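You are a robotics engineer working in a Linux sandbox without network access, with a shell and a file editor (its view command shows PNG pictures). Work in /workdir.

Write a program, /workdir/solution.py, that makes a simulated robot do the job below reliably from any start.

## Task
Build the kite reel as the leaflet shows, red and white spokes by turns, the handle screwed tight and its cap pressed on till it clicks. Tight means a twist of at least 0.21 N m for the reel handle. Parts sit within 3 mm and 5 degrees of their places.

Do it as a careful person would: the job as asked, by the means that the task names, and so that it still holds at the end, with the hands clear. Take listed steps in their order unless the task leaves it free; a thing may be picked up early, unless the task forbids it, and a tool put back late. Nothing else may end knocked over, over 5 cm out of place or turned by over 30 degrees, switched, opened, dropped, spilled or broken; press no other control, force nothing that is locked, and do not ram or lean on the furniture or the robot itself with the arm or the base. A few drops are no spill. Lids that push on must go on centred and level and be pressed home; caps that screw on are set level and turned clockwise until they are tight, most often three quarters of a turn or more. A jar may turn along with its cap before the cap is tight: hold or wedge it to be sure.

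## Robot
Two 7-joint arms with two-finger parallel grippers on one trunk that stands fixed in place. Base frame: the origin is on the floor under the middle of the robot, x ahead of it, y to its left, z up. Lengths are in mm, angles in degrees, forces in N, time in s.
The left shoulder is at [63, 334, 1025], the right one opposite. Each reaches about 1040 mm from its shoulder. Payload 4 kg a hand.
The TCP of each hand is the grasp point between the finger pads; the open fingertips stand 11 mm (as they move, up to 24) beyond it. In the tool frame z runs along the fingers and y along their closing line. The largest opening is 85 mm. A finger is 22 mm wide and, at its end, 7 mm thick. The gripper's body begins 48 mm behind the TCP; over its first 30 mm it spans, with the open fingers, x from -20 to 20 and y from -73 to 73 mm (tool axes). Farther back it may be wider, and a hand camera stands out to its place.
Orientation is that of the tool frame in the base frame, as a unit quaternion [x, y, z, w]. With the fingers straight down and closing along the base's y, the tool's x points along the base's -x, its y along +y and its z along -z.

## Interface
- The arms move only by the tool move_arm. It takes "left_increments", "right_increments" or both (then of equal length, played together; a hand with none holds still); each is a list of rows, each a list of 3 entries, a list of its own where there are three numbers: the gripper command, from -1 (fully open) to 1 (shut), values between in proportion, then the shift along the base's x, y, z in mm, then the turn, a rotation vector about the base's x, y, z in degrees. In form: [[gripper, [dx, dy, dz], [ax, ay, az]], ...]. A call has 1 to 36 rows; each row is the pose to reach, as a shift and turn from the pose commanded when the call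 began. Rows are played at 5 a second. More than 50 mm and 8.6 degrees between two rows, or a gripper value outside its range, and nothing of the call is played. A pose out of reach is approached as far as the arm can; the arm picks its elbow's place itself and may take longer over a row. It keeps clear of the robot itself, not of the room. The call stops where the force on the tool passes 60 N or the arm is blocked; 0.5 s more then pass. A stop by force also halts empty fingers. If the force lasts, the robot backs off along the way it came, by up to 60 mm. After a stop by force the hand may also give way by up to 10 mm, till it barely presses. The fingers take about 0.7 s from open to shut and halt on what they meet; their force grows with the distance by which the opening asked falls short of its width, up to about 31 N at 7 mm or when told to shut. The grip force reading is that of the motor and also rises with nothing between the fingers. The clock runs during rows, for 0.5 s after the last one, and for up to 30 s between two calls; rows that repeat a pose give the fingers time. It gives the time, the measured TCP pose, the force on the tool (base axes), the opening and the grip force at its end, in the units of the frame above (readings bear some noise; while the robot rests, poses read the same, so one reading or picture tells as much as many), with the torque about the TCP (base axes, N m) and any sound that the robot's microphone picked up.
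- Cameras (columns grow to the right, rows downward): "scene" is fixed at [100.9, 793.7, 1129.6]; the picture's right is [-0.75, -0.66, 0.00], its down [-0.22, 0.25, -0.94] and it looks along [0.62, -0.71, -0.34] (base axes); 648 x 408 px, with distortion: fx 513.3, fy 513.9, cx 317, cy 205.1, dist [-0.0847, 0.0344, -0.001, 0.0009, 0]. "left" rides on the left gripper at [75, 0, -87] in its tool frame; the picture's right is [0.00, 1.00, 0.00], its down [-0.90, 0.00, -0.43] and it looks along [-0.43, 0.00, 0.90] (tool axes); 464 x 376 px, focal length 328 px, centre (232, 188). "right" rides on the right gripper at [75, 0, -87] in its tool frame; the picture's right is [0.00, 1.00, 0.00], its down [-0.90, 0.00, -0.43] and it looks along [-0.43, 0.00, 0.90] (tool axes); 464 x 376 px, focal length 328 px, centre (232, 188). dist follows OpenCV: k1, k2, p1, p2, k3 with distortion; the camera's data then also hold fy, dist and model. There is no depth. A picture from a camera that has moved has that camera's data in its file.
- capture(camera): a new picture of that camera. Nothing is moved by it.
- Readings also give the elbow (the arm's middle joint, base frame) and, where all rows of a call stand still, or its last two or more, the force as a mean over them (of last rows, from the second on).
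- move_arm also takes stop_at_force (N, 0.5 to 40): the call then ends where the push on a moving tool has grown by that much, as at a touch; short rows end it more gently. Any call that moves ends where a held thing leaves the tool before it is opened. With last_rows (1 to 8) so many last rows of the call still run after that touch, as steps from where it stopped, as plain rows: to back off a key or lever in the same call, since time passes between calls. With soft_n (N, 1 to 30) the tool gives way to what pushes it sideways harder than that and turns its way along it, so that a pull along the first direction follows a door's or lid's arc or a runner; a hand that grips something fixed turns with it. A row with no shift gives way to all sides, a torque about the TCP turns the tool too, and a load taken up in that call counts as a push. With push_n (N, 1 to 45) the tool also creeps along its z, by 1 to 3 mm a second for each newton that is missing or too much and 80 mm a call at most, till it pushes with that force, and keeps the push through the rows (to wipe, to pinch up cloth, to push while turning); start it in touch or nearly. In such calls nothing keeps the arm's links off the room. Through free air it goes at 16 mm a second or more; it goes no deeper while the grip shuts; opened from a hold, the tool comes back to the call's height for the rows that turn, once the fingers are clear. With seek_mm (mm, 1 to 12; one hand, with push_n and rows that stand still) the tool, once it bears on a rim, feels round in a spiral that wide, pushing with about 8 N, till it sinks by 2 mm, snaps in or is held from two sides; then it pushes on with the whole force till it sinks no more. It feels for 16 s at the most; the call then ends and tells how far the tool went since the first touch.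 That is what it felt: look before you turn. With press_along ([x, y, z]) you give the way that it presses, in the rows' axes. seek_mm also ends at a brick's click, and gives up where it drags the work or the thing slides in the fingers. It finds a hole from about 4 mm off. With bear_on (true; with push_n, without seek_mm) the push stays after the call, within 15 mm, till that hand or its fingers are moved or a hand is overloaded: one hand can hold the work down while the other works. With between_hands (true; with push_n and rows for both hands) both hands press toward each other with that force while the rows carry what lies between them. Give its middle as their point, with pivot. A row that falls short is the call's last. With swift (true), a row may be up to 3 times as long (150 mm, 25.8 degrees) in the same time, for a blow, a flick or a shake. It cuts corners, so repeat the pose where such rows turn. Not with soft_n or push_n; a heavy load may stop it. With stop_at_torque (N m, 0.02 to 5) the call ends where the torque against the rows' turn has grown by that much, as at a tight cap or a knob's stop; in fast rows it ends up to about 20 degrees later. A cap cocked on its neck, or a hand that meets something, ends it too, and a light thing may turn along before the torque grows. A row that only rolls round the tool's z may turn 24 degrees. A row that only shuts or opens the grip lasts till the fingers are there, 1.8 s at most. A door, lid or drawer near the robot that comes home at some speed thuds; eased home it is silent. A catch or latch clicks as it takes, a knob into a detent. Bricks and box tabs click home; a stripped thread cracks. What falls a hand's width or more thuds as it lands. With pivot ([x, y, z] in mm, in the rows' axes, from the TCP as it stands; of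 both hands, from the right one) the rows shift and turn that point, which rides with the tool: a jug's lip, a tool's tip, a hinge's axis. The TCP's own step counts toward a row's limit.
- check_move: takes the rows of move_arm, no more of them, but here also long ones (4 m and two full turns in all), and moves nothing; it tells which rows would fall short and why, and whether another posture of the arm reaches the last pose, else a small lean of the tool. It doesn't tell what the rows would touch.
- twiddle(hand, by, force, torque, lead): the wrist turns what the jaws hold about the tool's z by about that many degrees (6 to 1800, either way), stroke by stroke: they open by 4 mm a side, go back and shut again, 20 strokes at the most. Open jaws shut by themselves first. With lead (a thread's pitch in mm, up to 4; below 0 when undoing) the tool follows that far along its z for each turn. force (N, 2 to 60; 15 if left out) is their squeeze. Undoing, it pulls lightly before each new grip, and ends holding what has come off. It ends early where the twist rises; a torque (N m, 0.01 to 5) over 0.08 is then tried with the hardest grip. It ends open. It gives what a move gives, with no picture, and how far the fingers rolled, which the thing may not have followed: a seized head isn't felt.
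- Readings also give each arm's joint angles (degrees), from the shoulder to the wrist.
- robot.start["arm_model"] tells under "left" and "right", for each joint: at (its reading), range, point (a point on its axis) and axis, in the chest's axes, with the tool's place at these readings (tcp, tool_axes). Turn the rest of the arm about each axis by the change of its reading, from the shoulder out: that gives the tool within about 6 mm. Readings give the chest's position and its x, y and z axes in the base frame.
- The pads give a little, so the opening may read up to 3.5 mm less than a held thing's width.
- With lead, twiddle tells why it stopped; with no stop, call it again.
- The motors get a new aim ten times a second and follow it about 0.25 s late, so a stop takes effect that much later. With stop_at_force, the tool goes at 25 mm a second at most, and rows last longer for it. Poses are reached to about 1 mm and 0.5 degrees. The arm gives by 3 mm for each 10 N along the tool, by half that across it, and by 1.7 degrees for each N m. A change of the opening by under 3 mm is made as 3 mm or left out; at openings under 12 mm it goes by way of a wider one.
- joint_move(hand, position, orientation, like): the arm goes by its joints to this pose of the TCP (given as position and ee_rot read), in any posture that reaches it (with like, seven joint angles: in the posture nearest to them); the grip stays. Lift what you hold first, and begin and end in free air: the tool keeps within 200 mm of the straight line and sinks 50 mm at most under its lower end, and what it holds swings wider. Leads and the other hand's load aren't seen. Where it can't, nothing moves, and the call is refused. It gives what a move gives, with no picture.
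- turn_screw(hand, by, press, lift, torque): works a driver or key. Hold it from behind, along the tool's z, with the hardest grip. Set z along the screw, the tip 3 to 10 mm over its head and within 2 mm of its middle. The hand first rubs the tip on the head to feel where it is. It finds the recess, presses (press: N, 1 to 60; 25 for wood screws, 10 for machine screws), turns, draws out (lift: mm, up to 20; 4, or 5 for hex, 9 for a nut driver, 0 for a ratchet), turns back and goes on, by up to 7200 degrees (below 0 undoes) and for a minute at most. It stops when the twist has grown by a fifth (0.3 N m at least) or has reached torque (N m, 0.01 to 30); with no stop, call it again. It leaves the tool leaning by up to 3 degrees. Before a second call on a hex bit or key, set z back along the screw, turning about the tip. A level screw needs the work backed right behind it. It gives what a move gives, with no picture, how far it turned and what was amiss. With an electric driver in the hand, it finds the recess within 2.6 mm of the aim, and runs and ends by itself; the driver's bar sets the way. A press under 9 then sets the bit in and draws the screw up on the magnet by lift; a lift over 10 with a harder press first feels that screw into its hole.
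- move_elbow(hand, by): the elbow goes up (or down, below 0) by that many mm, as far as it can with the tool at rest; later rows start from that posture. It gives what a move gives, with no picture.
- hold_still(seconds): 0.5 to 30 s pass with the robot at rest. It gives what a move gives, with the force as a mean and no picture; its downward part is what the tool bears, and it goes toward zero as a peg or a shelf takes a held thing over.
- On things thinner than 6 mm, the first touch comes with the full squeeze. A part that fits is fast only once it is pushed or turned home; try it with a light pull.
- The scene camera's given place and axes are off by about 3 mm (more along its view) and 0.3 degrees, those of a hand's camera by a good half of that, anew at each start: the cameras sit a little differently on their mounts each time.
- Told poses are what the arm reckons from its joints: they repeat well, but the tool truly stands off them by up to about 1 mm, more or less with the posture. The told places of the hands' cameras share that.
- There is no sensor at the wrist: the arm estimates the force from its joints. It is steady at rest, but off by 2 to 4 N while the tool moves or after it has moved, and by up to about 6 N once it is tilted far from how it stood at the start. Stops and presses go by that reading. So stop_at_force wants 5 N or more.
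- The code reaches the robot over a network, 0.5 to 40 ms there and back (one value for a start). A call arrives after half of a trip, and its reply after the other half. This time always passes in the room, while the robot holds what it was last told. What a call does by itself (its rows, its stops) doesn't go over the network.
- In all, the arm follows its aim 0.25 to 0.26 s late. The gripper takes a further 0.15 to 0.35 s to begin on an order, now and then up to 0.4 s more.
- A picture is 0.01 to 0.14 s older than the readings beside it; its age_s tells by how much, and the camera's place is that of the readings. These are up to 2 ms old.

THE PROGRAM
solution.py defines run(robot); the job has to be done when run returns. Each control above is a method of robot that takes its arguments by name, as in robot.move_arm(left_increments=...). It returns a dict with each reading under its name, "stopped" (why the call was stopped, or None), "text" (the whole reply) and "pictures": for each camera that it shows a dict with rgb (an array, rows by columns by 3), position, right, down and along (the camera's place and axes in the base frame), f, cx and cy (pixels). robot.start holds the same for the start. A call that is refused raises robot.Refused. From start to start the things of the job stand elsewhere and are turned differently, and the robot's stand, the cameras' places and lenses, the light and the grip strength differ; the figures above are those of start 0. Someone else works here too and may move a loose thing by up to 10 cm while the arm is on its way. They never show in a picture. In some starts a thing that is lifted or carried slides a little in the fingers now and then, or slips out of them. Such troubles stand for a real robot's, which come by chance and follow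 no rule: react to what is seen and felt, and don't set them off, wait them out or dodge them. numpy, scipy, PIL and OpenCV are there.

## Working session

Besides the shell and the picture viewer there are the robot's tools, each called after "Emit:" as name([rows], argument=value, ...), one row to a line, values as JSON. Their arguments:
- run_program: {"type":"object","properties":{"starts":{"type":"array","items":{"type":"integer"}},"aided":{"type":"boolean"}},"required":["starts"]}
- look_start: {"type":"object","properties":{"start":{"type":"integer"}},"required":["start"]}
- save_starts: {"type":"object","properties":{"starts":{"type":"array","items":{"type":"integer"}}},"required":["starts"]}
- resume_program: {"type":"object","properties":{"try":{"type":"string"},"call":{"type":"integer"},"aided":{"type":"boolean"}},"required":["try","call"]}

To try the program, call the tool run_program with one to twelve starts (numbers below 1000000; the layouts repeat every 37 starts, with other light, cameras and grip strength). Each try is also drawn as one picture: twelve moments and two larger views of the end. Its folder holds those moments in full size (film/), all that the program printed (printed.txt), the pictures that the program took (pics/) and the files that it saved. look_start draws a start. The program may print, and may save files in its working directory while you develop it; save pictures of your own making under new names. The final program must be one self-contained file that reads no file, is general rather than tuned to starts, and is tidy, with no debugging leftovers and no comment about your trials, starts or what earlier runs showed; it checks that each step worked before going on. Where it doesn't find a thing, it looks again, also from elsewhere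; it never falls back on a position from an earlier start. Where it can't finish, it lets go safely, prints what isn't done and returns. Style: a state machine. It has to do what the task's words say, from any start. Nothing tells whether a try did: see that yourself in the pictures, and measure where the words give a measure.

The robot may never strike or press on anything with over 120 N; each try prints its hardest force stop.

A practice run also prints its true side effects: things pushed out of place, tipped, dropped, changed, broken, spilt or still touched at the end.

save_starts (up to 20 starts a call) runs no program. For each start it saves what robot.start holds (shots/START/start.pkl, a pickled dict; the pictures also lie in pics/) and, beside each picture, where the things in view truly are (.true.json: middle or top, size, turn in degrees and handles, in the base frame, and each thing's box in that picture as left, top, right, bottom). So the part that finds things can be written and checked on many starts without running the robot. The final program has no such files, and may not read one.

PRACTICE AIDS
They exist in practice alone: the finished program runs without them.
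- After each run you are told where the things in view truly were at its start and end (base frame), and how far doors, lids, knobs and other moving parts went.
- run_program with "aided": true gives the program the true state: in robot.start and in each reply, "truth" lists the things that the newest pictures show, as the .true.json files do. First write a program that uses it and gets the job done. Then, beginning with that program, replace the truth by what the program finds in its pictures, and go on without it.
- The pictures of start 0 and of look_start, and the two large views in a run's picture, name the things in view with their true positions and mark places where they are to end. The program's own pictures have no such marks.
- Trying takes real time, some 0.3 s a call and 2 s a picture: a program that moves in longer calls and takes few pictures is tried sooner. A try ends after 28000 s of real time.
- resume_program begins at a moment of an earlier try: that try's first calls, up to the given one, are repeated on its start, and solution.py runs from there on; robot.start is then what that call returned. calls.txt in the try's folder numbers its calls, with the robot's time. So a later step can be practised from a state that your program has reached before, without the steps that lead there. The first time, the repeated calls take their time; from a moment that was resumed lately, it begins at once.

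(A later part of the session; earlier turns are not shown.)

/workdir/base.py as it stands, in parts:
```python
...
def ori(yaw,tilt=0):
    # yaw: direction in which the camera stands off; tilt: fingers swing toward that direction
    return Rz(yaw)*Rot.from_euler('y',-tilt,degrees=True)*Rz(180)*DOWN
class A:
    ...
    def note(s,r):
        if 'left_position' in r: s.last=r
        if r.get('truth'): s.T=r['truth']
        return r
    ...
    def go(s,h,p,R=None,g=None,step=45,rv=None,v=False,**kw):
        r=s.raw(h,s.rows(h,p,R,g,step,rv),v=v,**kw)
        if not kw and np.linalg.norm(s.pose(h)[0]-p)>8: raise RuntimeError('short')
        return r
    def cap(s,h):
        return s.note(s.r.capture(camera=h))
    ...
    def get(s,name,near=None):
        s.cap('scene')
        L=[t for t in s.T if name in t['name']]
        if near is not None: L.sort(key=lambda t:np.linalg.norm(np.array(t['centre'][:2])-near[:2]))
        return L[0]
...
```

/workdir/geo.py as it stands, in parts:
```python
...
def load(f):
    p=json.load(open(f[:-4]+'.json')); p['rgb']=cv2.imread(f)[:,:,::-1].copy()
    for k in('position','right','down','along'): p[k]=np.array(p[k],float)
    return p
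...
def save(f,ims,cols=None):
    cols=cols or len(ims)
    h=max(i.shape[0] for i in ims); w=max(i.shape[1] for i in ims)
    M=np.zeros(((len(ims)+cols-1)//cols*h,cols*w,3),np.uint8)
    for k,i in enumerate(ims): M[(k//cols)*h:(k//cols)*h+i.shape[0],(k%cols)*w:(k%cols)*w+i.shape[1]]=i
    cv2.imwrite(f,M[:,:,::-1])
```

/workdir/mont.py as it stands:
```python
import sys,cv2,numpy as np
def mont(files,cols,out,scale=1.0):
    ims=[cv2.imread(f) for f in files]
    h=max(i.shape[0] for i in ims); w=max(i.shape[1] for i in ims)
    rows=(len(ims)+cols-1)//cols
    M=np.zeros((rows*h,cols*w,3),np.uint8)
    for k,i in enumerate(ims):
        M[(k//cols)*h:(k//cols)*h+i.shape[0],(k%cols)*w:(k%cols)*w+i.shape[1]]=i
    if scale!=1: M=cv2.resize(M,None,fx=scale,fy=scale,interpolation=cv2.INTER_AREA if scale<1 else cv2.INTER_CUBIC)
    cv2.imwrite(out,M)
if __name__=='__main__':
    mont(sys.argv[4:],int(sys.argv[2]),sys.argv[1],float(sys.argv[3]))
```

View /workdir/v/m.png

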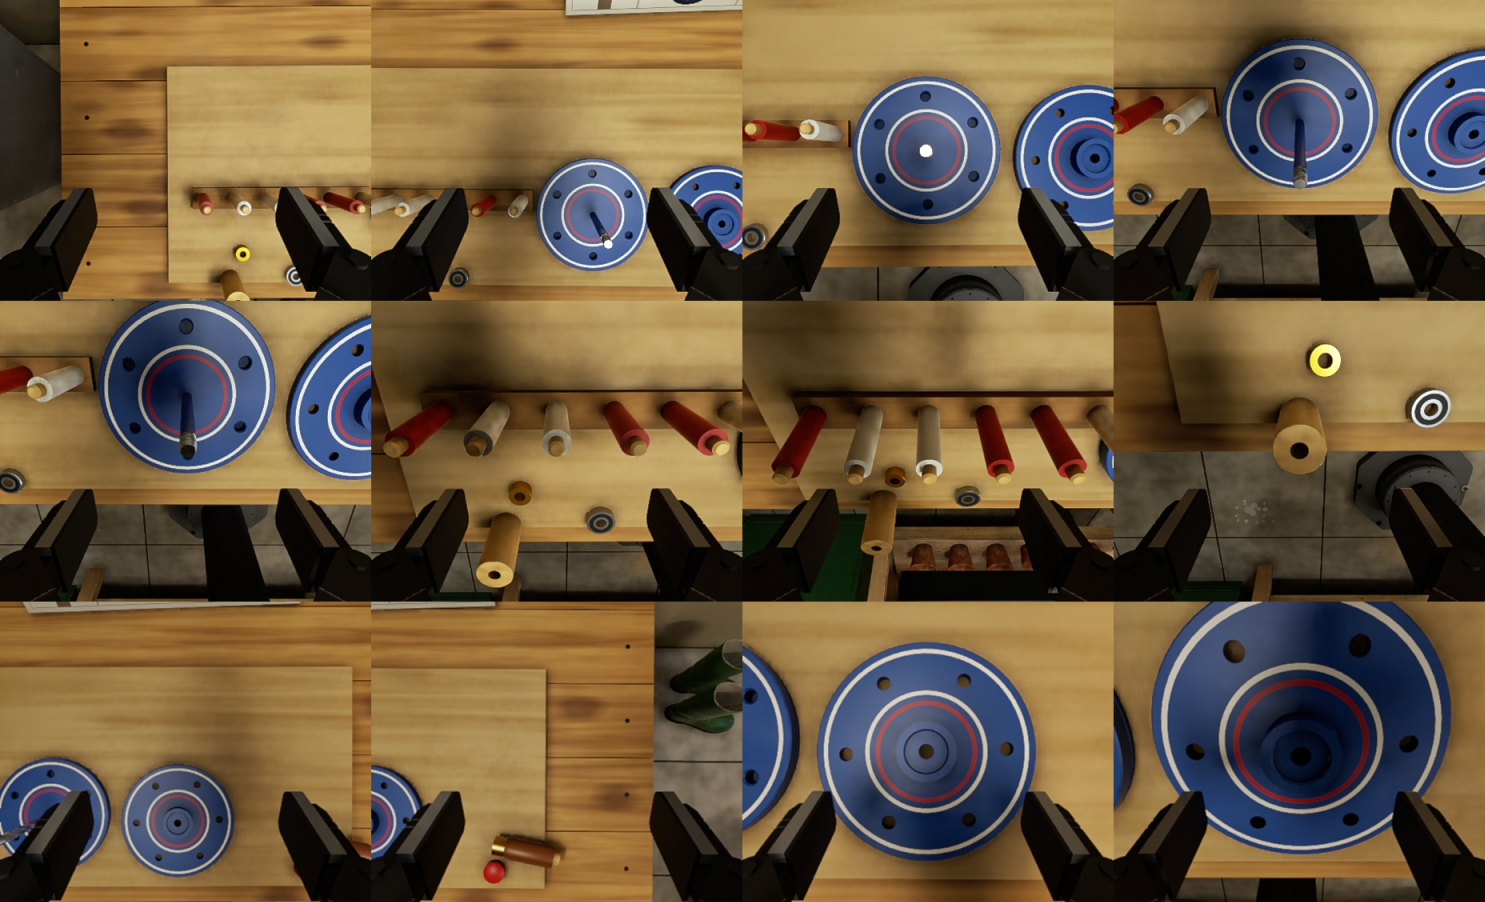

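```bash
cd /workdir; cat > exp.py <<'EOF'
def run(robot):
    a=A(robot)
    out=[]
    def shot(h):
        r=a.cap(h)
        out.append(dict(hand=h,pic=r['pictures'][h],pos=a.last[h+'_position'],rot=a.last[h+'_ee_rot'],gap=a.last[h+'_finger_gap'],truth=r.get('truth'),joints=a.last[h+'_joint angles']))
    for h,p in (('left',[565,560,1020]),('right',[565,-420,1020])):
        r=a.note(robot.joint_move(hand=h,position=p,orientation=list(ori(0,25).as_quat()),like=[-10,35,0,75,0,70,0]))
        print(r['clock'],r[h+'_position'],r[h+'_joint angles'],r[h+'_elbow'],r['stopped'])
    for y in (560,360,160):
        if y!=560: a.go('left',[565,y,1020],ori(0,25),v=True)
        shot('left')
    a.go('left',[500,450,1040],ori(0,25))
    for y in (-420,-230,-40):
        if y!=-420: a.go('right',[565,y,1020],ori(0,25),v=True)
        shot('right')
    pickle.dump(out,open('data.pkl','wb'))
EOF
cat base.py exp.py > solution.py
```

```text
(no output)
```

Emit:
run_program(starts=[111], aided=true)

```text
start 111: the program ran to its end; ended at 26 s after 13 calls; force stops 0; side effects: none; picture: runs/019_start111/film.png
truly, at the start (base frame, mm): reel disc with axle middle [633.0, 148.0, 813.0], turned 1.0 degrees; reel hub middle [524.0, 453.0, 776.0], turned 42.0 degrees; drilled reel disc middle [623.0, -40.0, 757.0], turned -88.0 degrees; ball bearing middle [532.0, 353.0, 748.0], turned 68.0 degrees; brass collar middle [568.0, 435.0, 750.0], turned -90.0 degrees; red spoke middle [653.0, 495.0, 787.0], turned -90.0 degrees; white spoke middle [653.0, 447.0, 787.0], turned -90.0 degrees; red spoke middle [653.0, 303.0, 787.0], turned -90.0 degrees; white spoke middle [653.0, 399.0, 787.0], turned -90.0 degrees; red spoke middle [653.0, 351.0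, 787.0], turned -90.0 degrees; white spoke middle [653.0, 255.0, 787.0], turned -90.0 degrees; reel handle middle [581.0, -284.0, 760.0], turned 90.0 degrees; handle cap middle [548.0, -234.0, 752.0], turned -179.0 degrees; reel parts board middle [688.0, 120.0, 745.0], turned -90.0 degrees
truly, at the end (base frame, mm): reel disc with axle middle [633.0, 148.0, 813.0], turned 1.0 degrees; reel hub middle [524.0, 453.0, 776.0], turned 42.0 degrees; drilled reel disc middle [623.0, -40.0, 757.0], turned -88.0 degrees; ball bearing middle [532.0, 353.0, 748.0], turned 68.0 degrees; brass collar middle [568.0, 435.0, 750.0], turned -90.0 degrees; red spoke middle [653.0, 495.0, 787.0], turned -90.0 degrees; white spoke middle [653.0, 447.0, 787.0], turned -90.0 degrees; red spoke middle [653.0, 303.0, 787.0], turned -90.0 degrees; white spoke middle [653.0, 399.0, 787.0], turned -90.0 degrees; red spoke middle [653.0, 351.0, 787.0], turned -90.0 degrees; white spoke middle [653.0, 255.0, 787.0], turned -90.0 degrees; reel handle middle [581.0, -284.0, 760.0], turned 90.0 degrees; handle cap middle [548.0, -234.0, 752.0], turned -179.0 degrees; reel parts board middle [688.0, 120.0, 745.0], turned -90.0 degrees
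9.9 [564.8, 559.8, 1020.2] [-41.0, 21.3, -13.0, 91.1, -10.3, 46.7, 35.1] [170.9, 433.7, 1417.1] None
16.0 [564.2, -420.0, 1020.6] [6.1, 14.0, 24.9, 102.0, -19.2, 42.6, 28.4] [163.8, -325.1, 1432.2] None
18.4 left [565.2, 360.3, 1020.1] F [0.7, 0.5, 2.7] T [-0.08, 0.21, -0.2] gap 85.1 0.1 [-14.5, 13.3, -12.0, 102.3, 2.2, 40.0, 2.2]
20.0 left [564.9, 160.2, 1019.2] F [2.3, 1.3, 2.6] T [-0.13, 0.48, -0.08] gap 85.1 0.2 [16.5, 17.5, -10.5, 96.9, 20.3, 44.6, -37.8]
22.7 left [500.4, 448.6, 1040.2] F [1.2, 0.5, 2.9] T [-0.03, 0.3, -0.1] gap 85.1 0.0
24.3 right [564.6, -229.1, 1020.4] F [1.7, -0.2, -0.4] T [-0.12, 0.24, 0.23] gap 85.1 0.0 [33.9, 14.4, 23.9, 101.4, -0.9, 41.0, -11.5]
25.9 right [565.2, -39.8, 1019.5] F [0.6, -2.3, 2.0] T [0.2, 0.16, 0.29] gap 85.1 0.2 [52.6, 25.6, 22.7, 85.5, 5.3, 49.7, -36.5]
```

```bash
cd /workdir; sed -i 's/^def run(robot):/def print(*a,**k): pass\ndef run(robot):/' exp.py; cat base.py exp.py > solution.py; ls runs/019_start111 runs/019_start111/pics
```

```text
runs/019_start111:
calls.txt
data.pkl
film
film.png
pics
printed.txt
solution.py

runs/019_start111/pics:
000_left.json
000_left.png
000_right.json
000_right.png
000_scene.json
000_scene.png
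005_left.json
005_left.png
007_left.json
007_left.png
009_left.json
009_left.png
012_right.json
012_right.png
014_right.json
014_right.png
016_right.json
016_right.png
```

Emit:
run_program(starts=[113,116,120,121,125,126,129,130,133,134,146], aided=true)

```text
start 113: the program ran to its end; ended at 24 s after 13 calls; force stops 0; side effects: none; picture: runs/020_start113/film.png
truly, at the start (base frame, mm): reel disc with axle middle [638.0, 119.0, 813.0], turned -88.0 degrees; reel hub middle [524.0, 256.0, 776.0], turned 62.0 degrees; drilled reel disc middle [639.0, -86.0, 757.0], turned -71.0 degrees; ball bearing middle [547.0, 388.0, 748.0], turned 101.0 degrees; brass collar middle [560.0, 432.0, 750.0], turned -88.0 degrees; red spoke middle [643.0, 495.0, 787.0], turned -88.0 degrees; white spoke middle [645.0, 447.0, 787.0], turned -88.0 degrees; red spoke middle [648.0, 303.0, 787.0], turned -88.0 degrees; white spoke middle [646.0, 399.0, 787.0], turned -88.0 degrees; red spoke middle [647.0, 351.0, 787.0], turned -88.0 degrees; white spoke middle [650.0, 255.0, 787.0], turned -88.0 degrees; reel handle middle [669.0, -317.0, 759.0], turned -86.0 degrees; handle cap middle [560.0, -271.0, 752.0], turned -158.0 degrees
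truly, at the end (base frame, mm): reel disc with axle middle [638.0, 119.0, 813.0], turned -88.0 degrees; reel hub middle [524.0, 256.0, 776.0], turned 62.0 degrees; drilled reel disc middle [639.0, -86.0, 757.0], turned -71.0 degrees; ball bearing middle [547.0, 388.0, 748.0], turned 101.0 degrees; brass collar middle [560.0, 432.0, 750.0], turned -88.0 degrees; red spoke middle [643.0, 495.0, 787.0], turned -88.0 degrees; white spoke middle [645.0, 447.0, 787.0], turned -88.0 degrees; red spoke middle [648.0, 303.0, 787.0], turned -88.0 degrees; white spoke middle [646.0, 399.0, 787.0], turned -88.0 degrees; red spoke middle [647.0, 351.0, 787.0], turned -88.0 degrees; white spoke middle [650.0, 255.0, 787.0], turned -88.0 degrees; reel handle middle [669.0, -317.0, 759.0], turned -86.0 degrees; handle cap middle [560.0, -271.0, 752.0], turned -158.0 degrees; reel parts board middle [688.0, 121.0, 745.0], turned -88.0 degrees

start 116: the program ran to its end; ended at 25 s after 13 calls; force stops 0; side effects: none; picture: runs/020_start116/film.png
truly, at the start (base frame, mm): reel disc with axle middle [645.0, 113.0, 813.0], turned -89.0 degrees; reel hub middle [726.0, 386.0, 776.0], turned 53.0 degrees; drilled reel disc middle [613.0, -88.0, 757.0], turned -173.0 degrees; ball bearing middle [530.0, 389.0, 748.0], turned 76.0 degrees; brass collar middle [606.0, 427.0, 750.0], turned 148.0 degrees; red spoke middle [654.0, 488.0, 787.0], turned -89.0 degrees; white spoke middle [654.0, 440.0, 787.0], turned -89.0 degrees; red spoke middle [657.0, 296.0, 787.0], turned -89.0 degrees; white spoke middle [655.0, 392.0, 787.0], turned -89.0 degrees; red spoke middle [656.0, 344.0, 787.0], turned -89.0 degrees; white spoke middle [657.0, 249.0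, 787.0], turned -89.0 degrees; reel handle middle [750.0, -261.0, 760.0], turned -179.0 degrees; handle cap middle [620.0, -328.0, 749.0], turned -145.0 degrees; reel parts board middle [695.0, 114.0, 745.0], turned -89.0 degrees
truly, at the end (base frame, mm): reel disc with axle middle [645.0, 113.0, 813.0], turned -89.0 degrees; reel hub middle [726.0, 386.0, 776.0], turned 53.0 degrees; drilled reel disc middle [613.0, -88.0, 757.0], turned -173.0 degrees; ball bearing middle [530.0, 389.0, 748.0], turned 76.0 degrees; brass collar middle [606.0, 427.0, 750.0], turned 148.0 degrees; red spoke middle [654.0, 488.0, 787.0], turned -89.0 degrees; white spoke middle [654.0, 440.0, 787.0], turned -89.0 degrees; red spoke middle [657.0, 296.0, 787.0], turned -89.0 degrees; white spoke middle [655.0, 392.0, 787.0], turned -89.0 degrees; red spoke middle [656.0, 344.0, 787.0], turned -89.0 degrees; white spoke middle [657.0, 249.0, 787.0], turned -89.0 degrees; reel handle middle [750.0, -261.0, 760.0], turned -179.0 degrees; handle cap middle [620.0, -328.0, 749.0], turned -145.0 degrees; reel parts board middle [695.0, 114.0, 745.0], turned -89.0 degrees

start 120: the program ran to its end; ended at 25 s after 13 calls; force stops 0; side effects: none; picture: runs/020_start120/film.png
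truly, at the start (base frame, mm): reel disc with axle middle [630.0, 116.0, 813.0], turned -90.0 degrees; reel hub middle [590.0, 591.0, 750.0], turned 91.0 degrees; drilled reel disc middle [568.0, -98.0, 757.0], turned 87.0 degrees; ball bearing middle [531.0, 351.0, 748.0], turned -41.0 degrees; brass collar middle [583.0, 422.0, 750.0], turned -25.0 degrees; red spoke middle [647.0, 491.0, 787.0], turned -90.0 degrees; white spoke middle [647.0, 443.0, 787.0], turned -90.0 degrees; red spoke middle [646.0, 299.0, 787.0], turned -90.0 degrees; white spoke middle [646.0, 395.0, 787.0], turned -90.0 degrees; red spoke middle [646.0, 347.0, 787.0], turned -90.0 degrees; white spoke middle [645.0, 251.0, 787.0], turned -90.0 degrees; reel handle middle [691.0, -263.0, 760.0], turned -155.0 degrees; handle cap middle [585.0, -313.0, 752.0], turned 81.0 degrees; reel parts board middle [680.0, 116.0, 745.0], turned -90.0 degrees
truly, at the end (base frame, mm): reel disc with axle middle [630.0, 116.0, 813.0], turned -90.0 degrees; reel hub middle [590.0, 591.0, 750.0], turned 91.0 degrees; drilled reel disc middle [568.0, -98.0, 757.0], turned 87.0 degrees; ball bearing middle [531.0, 351.0, 748.0], turned -41.0 degrees; brass collar middle [583.0, 422.0, 750.0], turned -25.0 degrees; red spoke middle [647.0, 491.0, 787.0], turned -90.0 degrees; white spoke middle [647.0, 443.0, 787.0], turned -90.0 degrees; red spoke middle [646.0, 299.0, 787.0], turned -90.0 degrees; white spoke middle [646.0, 395.0, 787.0], turned -90.0 degrees; red spoke middle [646.0, 347.0, 787.0], turned -90.0 degrees; white spoke middle [645.0, 251.0, 787.0], turned -90.0 degrees; reel handle middle [691.0, -263.0, 760.0], turned -155.0 degrees; handle cap middle [585.0, -313.0, 752.0], turned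 81.0 degrees; reel parts board middle [680.0, 116.0, 745.0], turned -90.0 degrees

start 121: the program ran to its end; ended at 25 s after 13 calls; force stops 0; side effects: none; picture: runs/020_start121/film.png
truly, at the start (base frame, mm): reel disc with axle middle [632.0, 109.0, 813.0], turned -89.0 degrees; reel hub middle [578.0, 289.0, 776.0], turned -135.0 degrees; drilled reel disc middle [697.0, -127.0, 757.0], turned -96.0 degrees; ball bearing middle [590.0, 383.0, 748.0], turned 2.0 degrees; brass collar middle [558.0, 423.0, 750.0], turned -89.0 degrees; red spoke middle [642.0, 484.0, 787.0], turned -89.0 degrees; white spoke middle [643.0, 436.0, 787.0], turned -89.0 degrees; red spoke middle [645.0, 292.0, 787.0], turned -89.0 degrees; white spoke middle [643.0, 388.0, 787.0], turned -89.0 degrees; red spoke middle [644.0, 340.0, 787.0], turned -89.0 degrees; white spoke middle [645.0, 244.0, 787.0], turned -89.0 degrees; reel handle middle [618.0, -282.0, 760.0], turned -94.0 degrees; handle cap middle [508.0, -299.0, 749.0], turned -134.0 degrees; reel parts board middle [682.0, 110.0, 745.0], turned -89.0 degrees
truly, at the end (base frame, mm): reel disc with axle middle [632.0, 109.0, 813.0], turned -89.0 degrees; reel hub middle [578.0, 289.0, 776.0], turned -135.0 degrees; drilled reel disc middle [697.0, -127.0, 757.0], turned -96.0 degrees; ball bearing middle [590.0, 383.0, 748.0], turned 2.0 degrees; brass collar middle [558.0, 423.0, 750.0], turned -89.0 degrees; red spoke middle [642.0, 484.0, 787.0], turned -89.0 degrees; white spoke middle [643.0, 436.0, 787.0], turned -89.0 degrees; red spoke middle [645.0, 292.0, 787.0], turned -89.0 degrees; white spoke middle [643.0, 388.0, 787.0], turned -89.0 degrees; red spoke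 middle [644.0, 340.0, 787.0], turned -89.0 degrees; white spoke middle [645.0, 244.0, 787.0], turned -89.0 degrees; reel handle middle [618.0, -282.0, 760.0], turned -94.0 degrees; handle cap middle [508.0, -299.0, 749.0], turned -134.0 degrees; reel parts board middle [682.0, 110.0, 745.0], turned -89.0 degrees

start 125: the program ran to its end; ended at 24 s after 13 calls; force stops 0; side effects: none; picture: runs/020_start125/film.png
truly, at the start (base frame, mm): reel disc with axle middle [629.0, 117.0, 813.0], turned -90.0 degrees; reel hub middle [746.0, 567.0, 767.0], turned 58.0 degrees; drilled reel disc middle [694.0, -112.0, 757.0], turned 13.0 degrees; ball bearing middle [601.0, 377.0, 748.0], turned -41.0 degrees; brass collar middle [538.0, 345.0, 750.0], turned -59.0 degrees; red spoke middle [646.0, 492.0, 787.0], turned -90.0 degrees; white spoke middle [646.0, 444.0, 787.0], turned -90.0 degrees; red spoke middle [645.0, 300.0, 787.0], turned -90.0 degrees; white spoke middle [645.0, 396.0, 787.0], turned -90.0 degrees; red spoke middle [645.0, 348.0, 787.0], turned -90.0 degrees; white spoke middle [645.0, 252.0, 787.0], turned -90.0 degrees; reel handle middle [684.0, -263.0, 760.0], turned -100.0 degrees; handle cap middle [621.0, -311.0, 752.0], turned 66.0 degrees; reel parts board middle [679.0, 116.0, 745.0], turned -90.0 degrees
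truly, at the end (base frame, mm): reel disc with axle middle [629.0, 117.0, 813.0], turned -90.0 degrees; reel hub middle [746.0, 567.0, 767.0], turned 58.0 degrees; drilled reel disc middle [694.0, -112.0, 757.0], turned 13.0 degrees; ball bearing middle [601.0, 377.0, 748.0], turned -41.0 degrees; brass collar middle [538.0, 345.0, 750.0], turned -59.0 degrees; red spoke middle [646.0, 492.0, 787.0], turned -90.0 degrees; white spoke middle [646.0, 444.0, 787.0], turned -90.0 degrees; red spoke middle [645.0, 300.0, 787.0], turned -90.0 degrees; white spoke middle [645.0, 396.0, 787.0], turned -90.0 degrees; red spoke middle [645.0, 348.0, 787.0], turned -90.0 degrees; white spoke middle [645.0, 252.0, 787.0], turned -90.0 degrees; reel handle middle [684.0, -263.0, 760.0], turned -100.0 degrees; handle cap middle [621.0, -311.0, 752.0], turned 66.0 degrees; reel parts board middle [679.0, 116.0, 745.0], turned -90.0 degrees

start 126: the program ran to its end; ended at 24 s after 13 calls; force stops 0; side effects: none; picture: runs/020_start126/film.png
truly, at the start (base frame, mm): reel disc with axle middle [683.0, 228.0, 813.0], turned -95.0 degrees; reel hub middle [695.0, 664.0, 767.0], turned 91.0 degrees; drilled reel disc middle [619.0, 5.0, 757.0], turned -173.0 degrees; ball bearing middle [593.0, 448.0, 748.0], turned 29.0 degrees; brass collar middle [588.0, 493.0, 750.0], turned 130.0 degrees; red spoke middle [662.0, 588.0, 787.0], turned -89.0 degrees; white spoke middle [663.0, 540.0, 787.0], turned -89.0 degrees; red spoke middle [664.0, 396.0, 787.0], turned -89.0 degrees; white spoke middle [663.0, 492.0, 787.0], turned -89.0 degrees; red spoke middle [664.0, 444.0, 787.0], turned -89.0 degrees; white spoke middle [665.0, 348.0, 787.0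], turned -89.0 degrees; reel handle middle [751.0, -12.0, 760.0], turned -112.0 degrees; handle cap middle [594.0, -141.0, 752.0], turned -123.0 degrees
truly, at the end (base frame, mm): reel disc with axle middle [683.0, 228.0, 813.0], turned -95.0 degrees; drilled reel disc middle [619.0, 5.0, 757.0], turned -173.0 degrees; ball bearing middle [593.0, 448.0, 748.0], turned 29.0 degrees; brass collar middle [588.0, 493.0, 750.0], turned 130.0 degrees; red spoke middle [662.0, 588.0, 787.0], turned -89.0 degrees; white spoke middle [663.0, 540.0, 787.0], turned -89.0 degrees; red spoke middle [664.0, 396.0, 787.0], turned -89.0 degrees; white spoke middle [663.0, 492.0, 787.0], turned -89.0 degrees; red spoke middle [664.0, 444.0, 787.0], turned -89.0 degrees; white spoke middle [665.0, 348.0, 787.0], turned -89.0 degrees; reel handle middle [751.0, -12.0, 760.0], turned -112.0 degrees; handle cap middle [594.0, -141.0, 752.0], turned -123.0 degrees; reel parts board middle [701.0, 214.0, 745.0], turned -89.0 degrees

start 129: the program ran to its end; ended at 25 s after 13 calls; force stops 0; side effects: none; picture: runs/020_start129/film.png
truly, at the start (base frame, mm): reel disc with axle middle [638.0, 70.0, 813.0], turned -90.0 degrees; reel hub middle [579.0, 260.0, 776.0], turned -49.0 degrees; drilled reel disc middle [684.0, -124.0, 757.0], turned -87.0 degrees; ball bearing middle [550.0, 346.0, 748.0], turned -62.0 degrees; brass collar middle [617.0, 335.0, 750.0], turned -157.0 degrees; red spoke middle [653.0, 445.0, 787.0], turned -90.0 degrees; white spoke middle [653.0, 397.0, 787.0], turned -90.0 degrees; red spoke middle [653.0, 253.0, 787.0], turned -90.0 degrees; white spoke middle [653.0, 349.0, 787.0], turned -90.0 degrees;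 red spoke middle [653.0, 301.0, 787.0], turned -90.0 degrees; white spoke middle [653.0, 205.0, 787.0], turned -90.0 degrees; reel handle middle [582.0, -372.0, 758.0], turned -90.0 degrees; handle cap middle [532.0, -260.0, 752.0], turned 82.0 degrees; reel parts board middle [688.0, 70.0, 745.0], turned -90.0 degrees
truly, at the end (base frame, mm): reel disc with axle middle [638.0, 70.0, 813.0], turned -90.0 degrees; reel hub middle [579.0, 260.0, 776.0], turned -49.0 degrees; drilled reel disc middle [684.0, -124.0, 757.0], turned -87.0 degrees; ball bearing middle [550.0, 346.0, 748.0], turned -62.0 degrees; brass collar middle [617.0, 335.0, 750.0], turned -157.0 degrees; red spoke middle [653.0, 445.0, 787.0], turned -90.0 degrees; white spoke middle [653.0, 397.0, 787.0], turned -90.0 degrees; red spoke middle [653.0, 253.0, 787.0], turned -90.0 degrees; white spoke middle [653.0, 349.0, 787.0], turned -90.0 degrees; red spoke middle [653.0, 301.0, 787.0], turned -90.0 degrees; white spoke middle [653.0, 205.0, 787.0], turned -90.0 degrees; reel handle middle [582.0, -372.0, 758.0], turned -90.0 degrees; handle cap middle [532.0, -260.0, 752.0], turned 82.0 degrees; reel parts board middle [688.0, 70.0, 745.0], turned -90.0 degrees

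start 130: the program ran to its end; ended at 21 s after 13 calls; force stops 0; side effects: none; picture: runs/020_start130/film.png
truly, at the start (base frame, mm): reel disc with axle middle [644.0, 121.0, 813.0], turned -90.0 degrees; reel hub middle [507.0, 61.0, 767.0], turned -167.0 degrees; drilled reel disc middle [737.0, -111.0, 757.0], turned -166.0 degrees; ball bearing middle [574.0, 361.0, 748.0], turned -90.0 degrees; brass collar middle [594.0, 414.0, 750.0], turned -93.0 degrees; red spoke middle [659.0, 496.0, 787.0], turned -90.0 degrees; white spoke middle [659.0, 448.0, 787.0], turned -90.0 degrees; red spoke middle [659.0, 304.0, 787.0], turned -90.0 degrees; white spoke middle [659.0, 400.0, 787.0], turned -90.0 degrees; red spoke middle [659.0, 352.0, 787.0], turned -90.0 degrees; white spoke middle [659.0, 256.0, 787.0], turned -90.0 degrees; reel handle middle [724.0, -292.0, 760.0], turned -145.0 degrees; handle cap middle [608.0, -282.0, 752.0], turned -128.0 degrees; reel parts board middle [694.0, 121.0, 745.0], turned -90.0 degrees
truly, at the end (base frame, mm): reel disc with axle middle [644.0, 121.0, 813.0], turned -90.0 degrees; reel hub middle [507.0, 61.0, 767.0], turned -167.0 degrees; drilled reel disc middle [737.0, -111.0, 757.0], turned -166.0 degrees; ball bearing middle [574.0, 361.0, 748.0], turned -90.0 degrees; brass collar middle [594.0, 414.0, 750.0], turned -93.0 degrees; red spoke middle [659.0, 496.0, 787.0], turned -90.0 degrees; white spoke middle [659.0, 448.0, 787.0], turned -90.0 degrees; red spoke middle [659.0, 304.0, 787.0], turned -90.0 degrees; white spoke middle [659.0, 400.0, 787.0], turned -90.0 degrees; red spoke middle [659.0, 352.0, 787.0], turned -90.0 degrees; white spoke middle [659.0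, 256.0, 787.0], turned -90.0 degrees; reel handle middle [724.0, -292.0, 760.0], turned -145.0 degrees; handle cap middle [608.0, -282.0, 752.0], turned -128.0 degrees; reel parts board middle [694.0, 121.0, 745.0], turned -90.0 degrees

start 133: the program ran to its end; ended at 25 s after 13 calls; force stops 0; side effects: none; picture: runs/020_start133/film.png
truly, at the start (base frame, mm): reel disc with axle middle [707.0, 136.0, 813.0], turned 87.0 degrees; reel hub middle [579.0, 65.0, 776.0], turned 50.0 degrees; drilled reel disc middle [624.0, -78.0, 757.0], turned -20.0 degrees; ball bearing middle [549.0, 350.0, 748.0], turned -136.0 degrees; brass collar middle [528.0, 397.0, 750.0], turned -100.0 degrees; red spoke middle [653.0, 495.0, 787.0], turned -90.0 degrees; white spoke middle [653.0, 447.0, 787.0], turned -90.0 degrees; red spoke middle [653.0, 303.0, 787.0], turned -90.0 degrees; white spoke middle [653.0, 399.0, 787.0], turned -90.0 degrees; red spoke middle [653.0, 351.0, 787.0], turned -90.0 degrees; white spoke middle [653.0, 255.0, 787.0], turned -90.0 degrees; reel handle middle [657.0, -249.0, 760.0], turned 86.0 degrees; handle cap middle [538.0, -269.0, 752.0], turned 87.0 degrees; reel parts board middle [688.0, 120.0, 745.0], turned -90.0 degrees
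truly, at the end (base frame, mm): reel disc with axle middle [707.0, 136.0, 813.0], turned 87.0 degrees; reel hub middle [579.0, 65.0, 776.0], turned 50.0 degrees; drilled reel disc middle [624.0, -78.0, 757.0], turned -20.0 degrees; ball bearing middle [549.0, 350.0, 748.0], turned -136.0 degrees; brass collar middle [528.0, 397.0, 750.0], turned -100.0 degrees; red spoke middle [653.0, 495.0, 787.0], turned -90.0 degrees; white spoke middle [653.0, 447.0, 787.0], turned -90.0 degrees; red spoke middle [653.0, 303.0, 787.0], turned -90.0 degrees; white spoke middle [653.0, 399.0, 787.0], turned -90.0 degrees; red spoke middle [653.0, 351.0, 787.0], turned -90.0 degrees; white spoke middle [653.0, 255.0, 787.0], turned -90.0 degrees; reel handle middle [657.0, -249.0, 760.0], turned 86.0 degrees; handle cap middle [538.0, -269.0, 752.0], turned 87.0 degrees; reel parts board middle [688.0, 120.0, 745.0], turned -90.0 degrees

start 134: the program ran to its end; ended at 25 s after 13 calls; force stops 0; side effects: none; picture: runs/020_start134/film.png
truly, at the start (base frame, mm): reel disc with axle middle [651.0, 222.0, 813.0], turned -14.0 degrees; reel hub middle [611.0, 541.0, 776.0], turned 34.0 degrees; drilled reel disc middle [673.0, 3.0, 757.0], turned 90.0 degrees; ball bearing middle [532.0, 463.0, 748.0], turned -130.0 degrees; brass collar middle [568.0, 535.0, 750.0], turned -90.0 degrees; red spoke middle [653.0, 595.0, 787.0], turned -90.0 degrees; white spoke middle [653.0, 547.0, 787.0], turned -90.0 degrees; red spoke middle [653.0, 403.0, 787.0], turned -90.0 degrees; white spoke middle [653.0, 499.0, 787.0], turned -90.0 degrees; red spoke middle [653.0, 451.0, 787.0], turned -90.0 degrees; white spoke middle [653.0, 355.0, 787.0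], turned -90.0 degrees; reel handle middle [632.0, -226.0, 750.0], turned -88.0 degrees; handle cap middle [553.0, -158.0, 752.0], turned -157.0 degrees
truly, at the end (base frame, mm): reel disc with axle middle [651.0, 222.0, 813.0], turned -14.0 degrees; reel hub middle [611.0, 541.0, 776.0], turned 34.0 degrees; drilled reel disc middle [673.0, 3.0, 757.0], turned 90.0 degrees; ball bearing middle [532.0, 463.0, 748.0], turned -130.0 degrees; brass collar middle [568.0, 535.0, 750.0], turned -90.0 degrees; red spoke middle [653.0, 595.0, 787.0], turned -90.0 degrees; white spoke middle [653.0, 547.0, 787.0], turned -90.0 degrees; red spoke middle [653.0, 403.0, 787.0], turned -90.0 degrees; white spoke middle [653.0, 499.0, 787.0], turned -90.0 degrees; red spoke middle [653.0, 451.0, 787.0], turned -90.0 degrees; white spoke middle [653.0, 355.0, 787.0], turned -90.0 degrees; reel handle middle [632.0, -226.0, 750.0], turned -88.0 degrees; handle cap middle [553.0, -158.0, 752.0], turned -157.0 degrees; reel parts board middle [688.0, 220.0, 745.0], turned -90.0 degrees

start 146: the program ran to its end; ended at 21 s after 13 calls; force stops 0; side effects: none; picture: runs/020_start146/film.png
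truly, at the start (base frame, mm): reel disc with axle middle [699.0, 144.0, 813.0], turned -178.0 degrees; reel hub middle [692.0, 318.0, 776.0], turned 0.0 degrees; drilled reel disc middle [623.0, -104.0, 757.0], turned -10.0 degrees; ball bearing middle [567.0, 337.0, 748.0], turned -150.0 degrees; brass collar middle [608.0, 432.0, 750.0], turned 79.0 degrees; red spoke middle [653.0, 495.0, 787.0], turned -90.0 degrees; white spoke middle [653.0, 447.0, 787.0], turned -90.0 degrees; red spoke middle [653.0, 303.0, 787.0], turned -90.0 degrees; white spoke middle [653.0, 399.0, 787.0], turned -90.0 degrees; red spoke middle [653.0, 351.0, 787.0], turned -90.0 degrees; white spoke middle [653.0, 255.0, 787.0], turned -90.0 degrees; reel handle middle [689.0, -443.0, 751.0], turned -85.0 degrees; handle cap middle [575.0, -271.0, 752.0], turned -171.0 degrees
truly, at the end (base frame, mm): reel disc with axle middle [699.0, 144.0, 813.0], turned -178.0 degrees; reel hub middle [692.0, 318.0, 776.0], turned 0.0 degrees; drilled reel disc middle [623.0, -104.0, 757.0], turned -10.0 degrees; ball bearing middle [567.0, 337.0, 748.0], turned -150.0 degrees; brass collar middle [608.0, 432.0, 750.0], turned 79.0 degrees; red spoke middle [653.0, 495.0, 787.0], turned -90.0 degrees; white spoke middle [653.0, 447.0, 787.0], turned -90.0 degrees; red spoke middle [653.0, 303.0, 787.0], turned -90.0 degrees; white spoke middle [653.0, 399.0, 787.0], turned -90.0 degrees; red spoke middle [653.0, 351.0, 787.0], turned -90.0 degrees; white spoke middle [653.0, 255.0, 787.0], turned -90.0 degrees; reel handle middle [689.0, -443.0, 751.0], turned -85.0 degrees; handle cap middle [575.0, -271.0, 752.0], turned -171.0 degrees; reel parts board middle [688.0, 120.0, 745.0],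 turned -90.0 degrees
```

```bash
cd /workdir; cat > t.py <<'EOF'
import pickle,glob,numpy as np,cv2
from geo import save
ims=[]
for k,d in enumerate(sorted(glob.glob('runs/0[12][09]_start1*/data.pkl'))):
    D=pickle.load(open(d,'rb'))
    ims.append(D[1]['pic']['rgb'][60:330,30:430]); 
for k,d in enumerate(sorted(glob.glob('runs/0[12][09]_start1*/data.pkl'))):
    D=pickle.load(open(d,'rb'))
    ims.append(D[4]['pic']['rgb'][30:300,64:464]); 
save('v/m.png',ims[:12],4); save('v/m2.png',ims[12:],4)
print(D[0]['pic'].keys(), D[0]['truth'][0])
EOF
python3 t.py
```

```text
dict_keys(['position', 'right', 'down', 'along', 'f', 'cx', 'cy', 'age_s', 'rgb']) {'name': 'reel disc with axle', 'centre': [699.0, 144.0, 813.0], 'size': [170.0, 170.0, 137.0], 'yaw': -178.0, 'tilt': 0, 'foot_top_z': [744.0, 881.0]}
```

View /workdir/v/m.png

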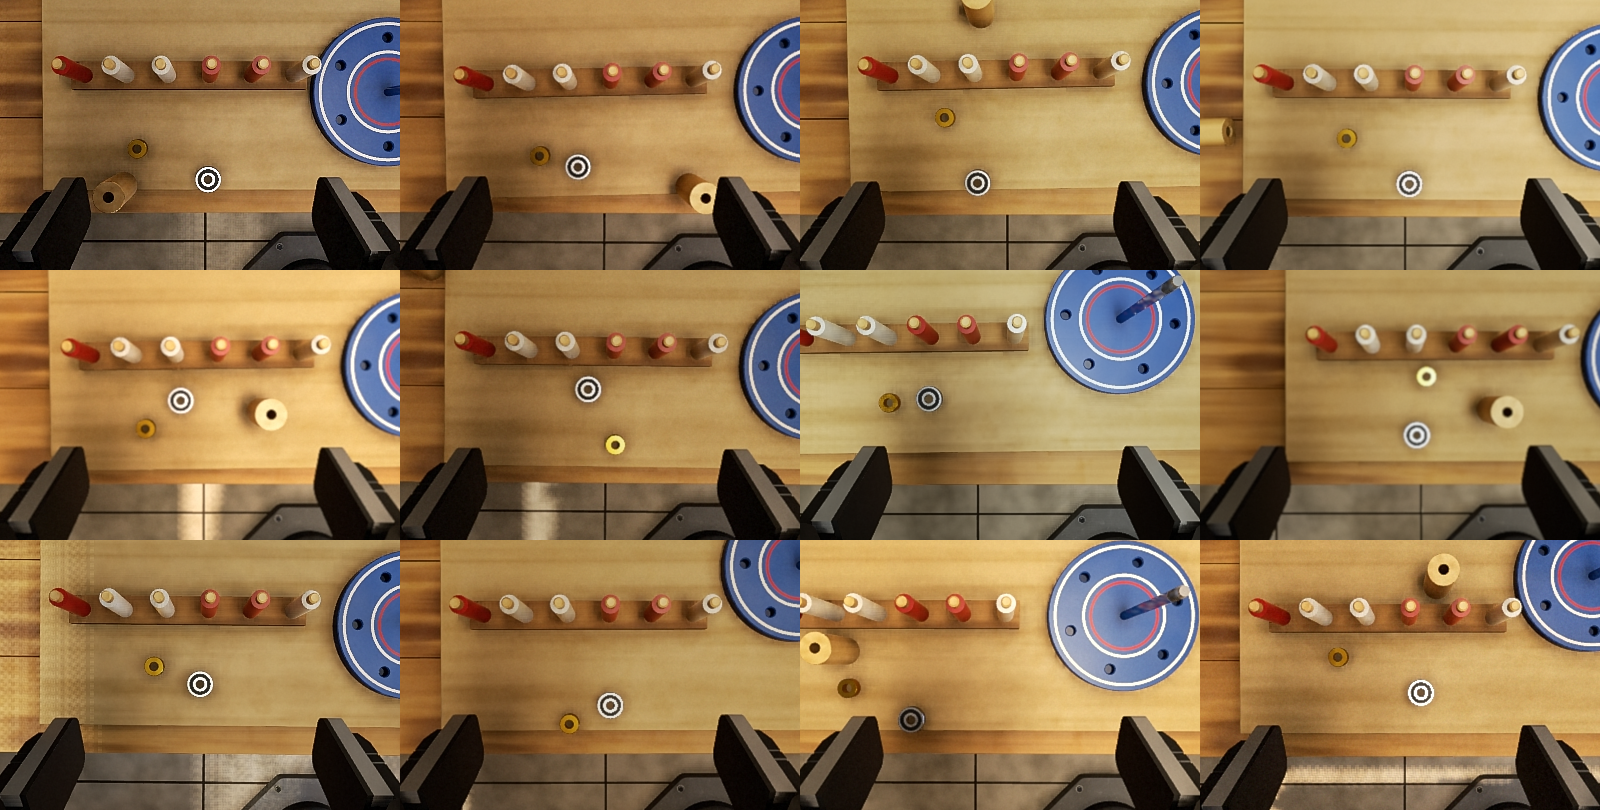

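View /workdir/v/m2.png

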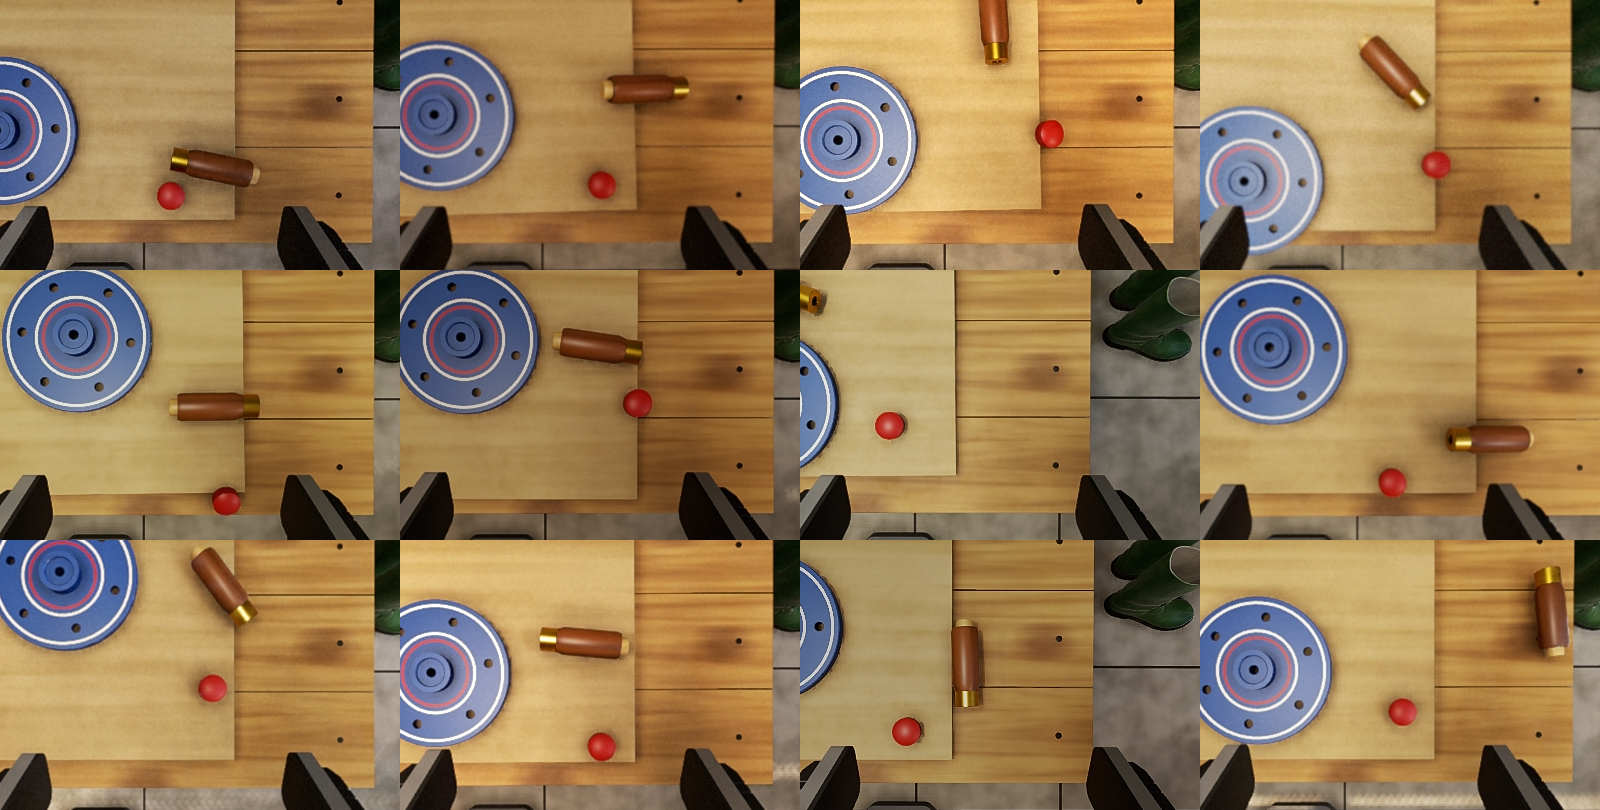

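```bash
cd /workdir; for r in 007 008 009 010 011 012 013 014 015 016 017 018; do echo $r $(ls runs/${r}_start0/pics | grep png | grep -v scene | grep -v ^000); done; P=runs/006_start0/pics; python3 mont.py v/m.png 4 0.85 $P/027_left.png $P/029_left.png $P/044_right.png $P/046_right.png
```

```text
007 012_left.png 014_left.png 020_left.png 022_left.png 025_left.png 027_left.png 032_left.png 042_left.png 045_left.png 050_left.png 053_left.png 056_left.png 060_left.png 067_left.png 069_left.png 077_left.png 080_left.png 082_left.png 086_left.png
008 088_left.png
009 143_left.png 148_right.png 153_right.png 155_right.png 167_left.png 170_left.png 172_left.png 176_left.png 179_left.png 182_left.png
010 190_left.png 197_left.png 199_left.png 203_left.png 205_left.png 209_left.png 217_left.png 219_left.png 223_left.png 225_left.png 229_left.png 233_right.png
011 202_left.png 204_left.png 208_left.png 210_left.png 214_left.png 227_left.png 229_left.png 233_left.png 235_left.png 239_left.png 243_right.png 247_right.png 250_right.png 252_right.png 256_right.png 260_right.png 265_right.png
012 204_left.png 206_left.png 210_left.png 212_left.png 216_left.png 225_left.png 227_left.png 231_left.png 233_left.png 237_left.png
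013 251_right.png 255_right.png 272_left.png 275_left.png 279_left.png 281_left.png
014 252_right.png 258_right.png 275_left.png 278_left.png 282_left.png 284_left.png
015 292_left.png 296_left.png 300_left.png
016 302_left.png
017 303_left.png 309_right.png 312_right.png 340_left.png
018 342_left.png 345_left.png 351_right.png 353_right.png 355_right.png 371_left.png 374_left.png 378_left.png 383_left.png 394_left.png
```

View /workdir/v/m.png

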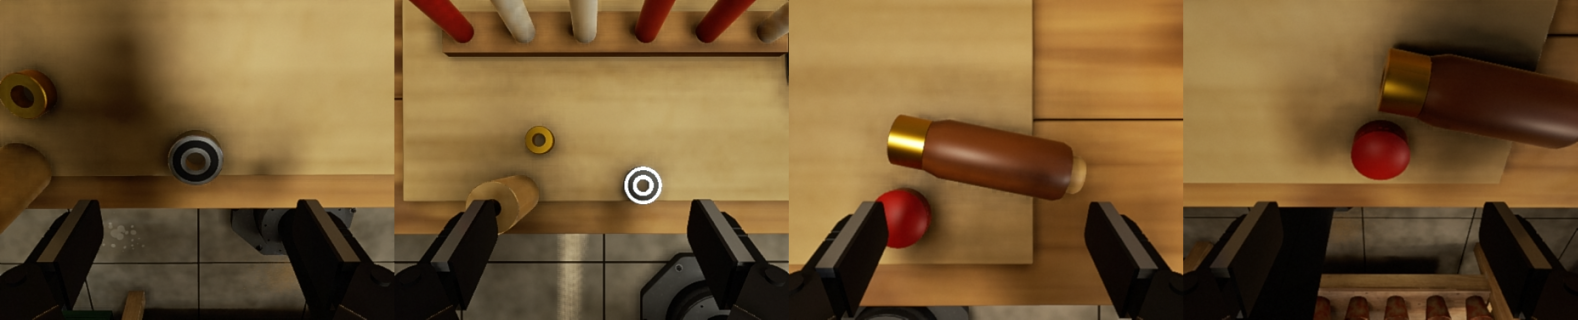

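```bash
cd /workdir; R=runs; python3 mont.py v/m.png 4 0.85 $R/007_start0/pics/022_left.png $R/007_start0/pics/025_left.png $R/007_start0/pics/056_left.png $R/007_start0/pics/060_left.png $R/009_start0/pics/176_left.png $R/009_start0/pics/179_left.png $R/012_start0/pics/210_left.png $R/012_start0/pics/212_left.png $R/012_start0/pics/233_left.png $R/014_start0/pics/282_left.png $R/014_start0/pics/258_right.png $R/018_start0/pics/383_left.png
```

```text
(no output)
```

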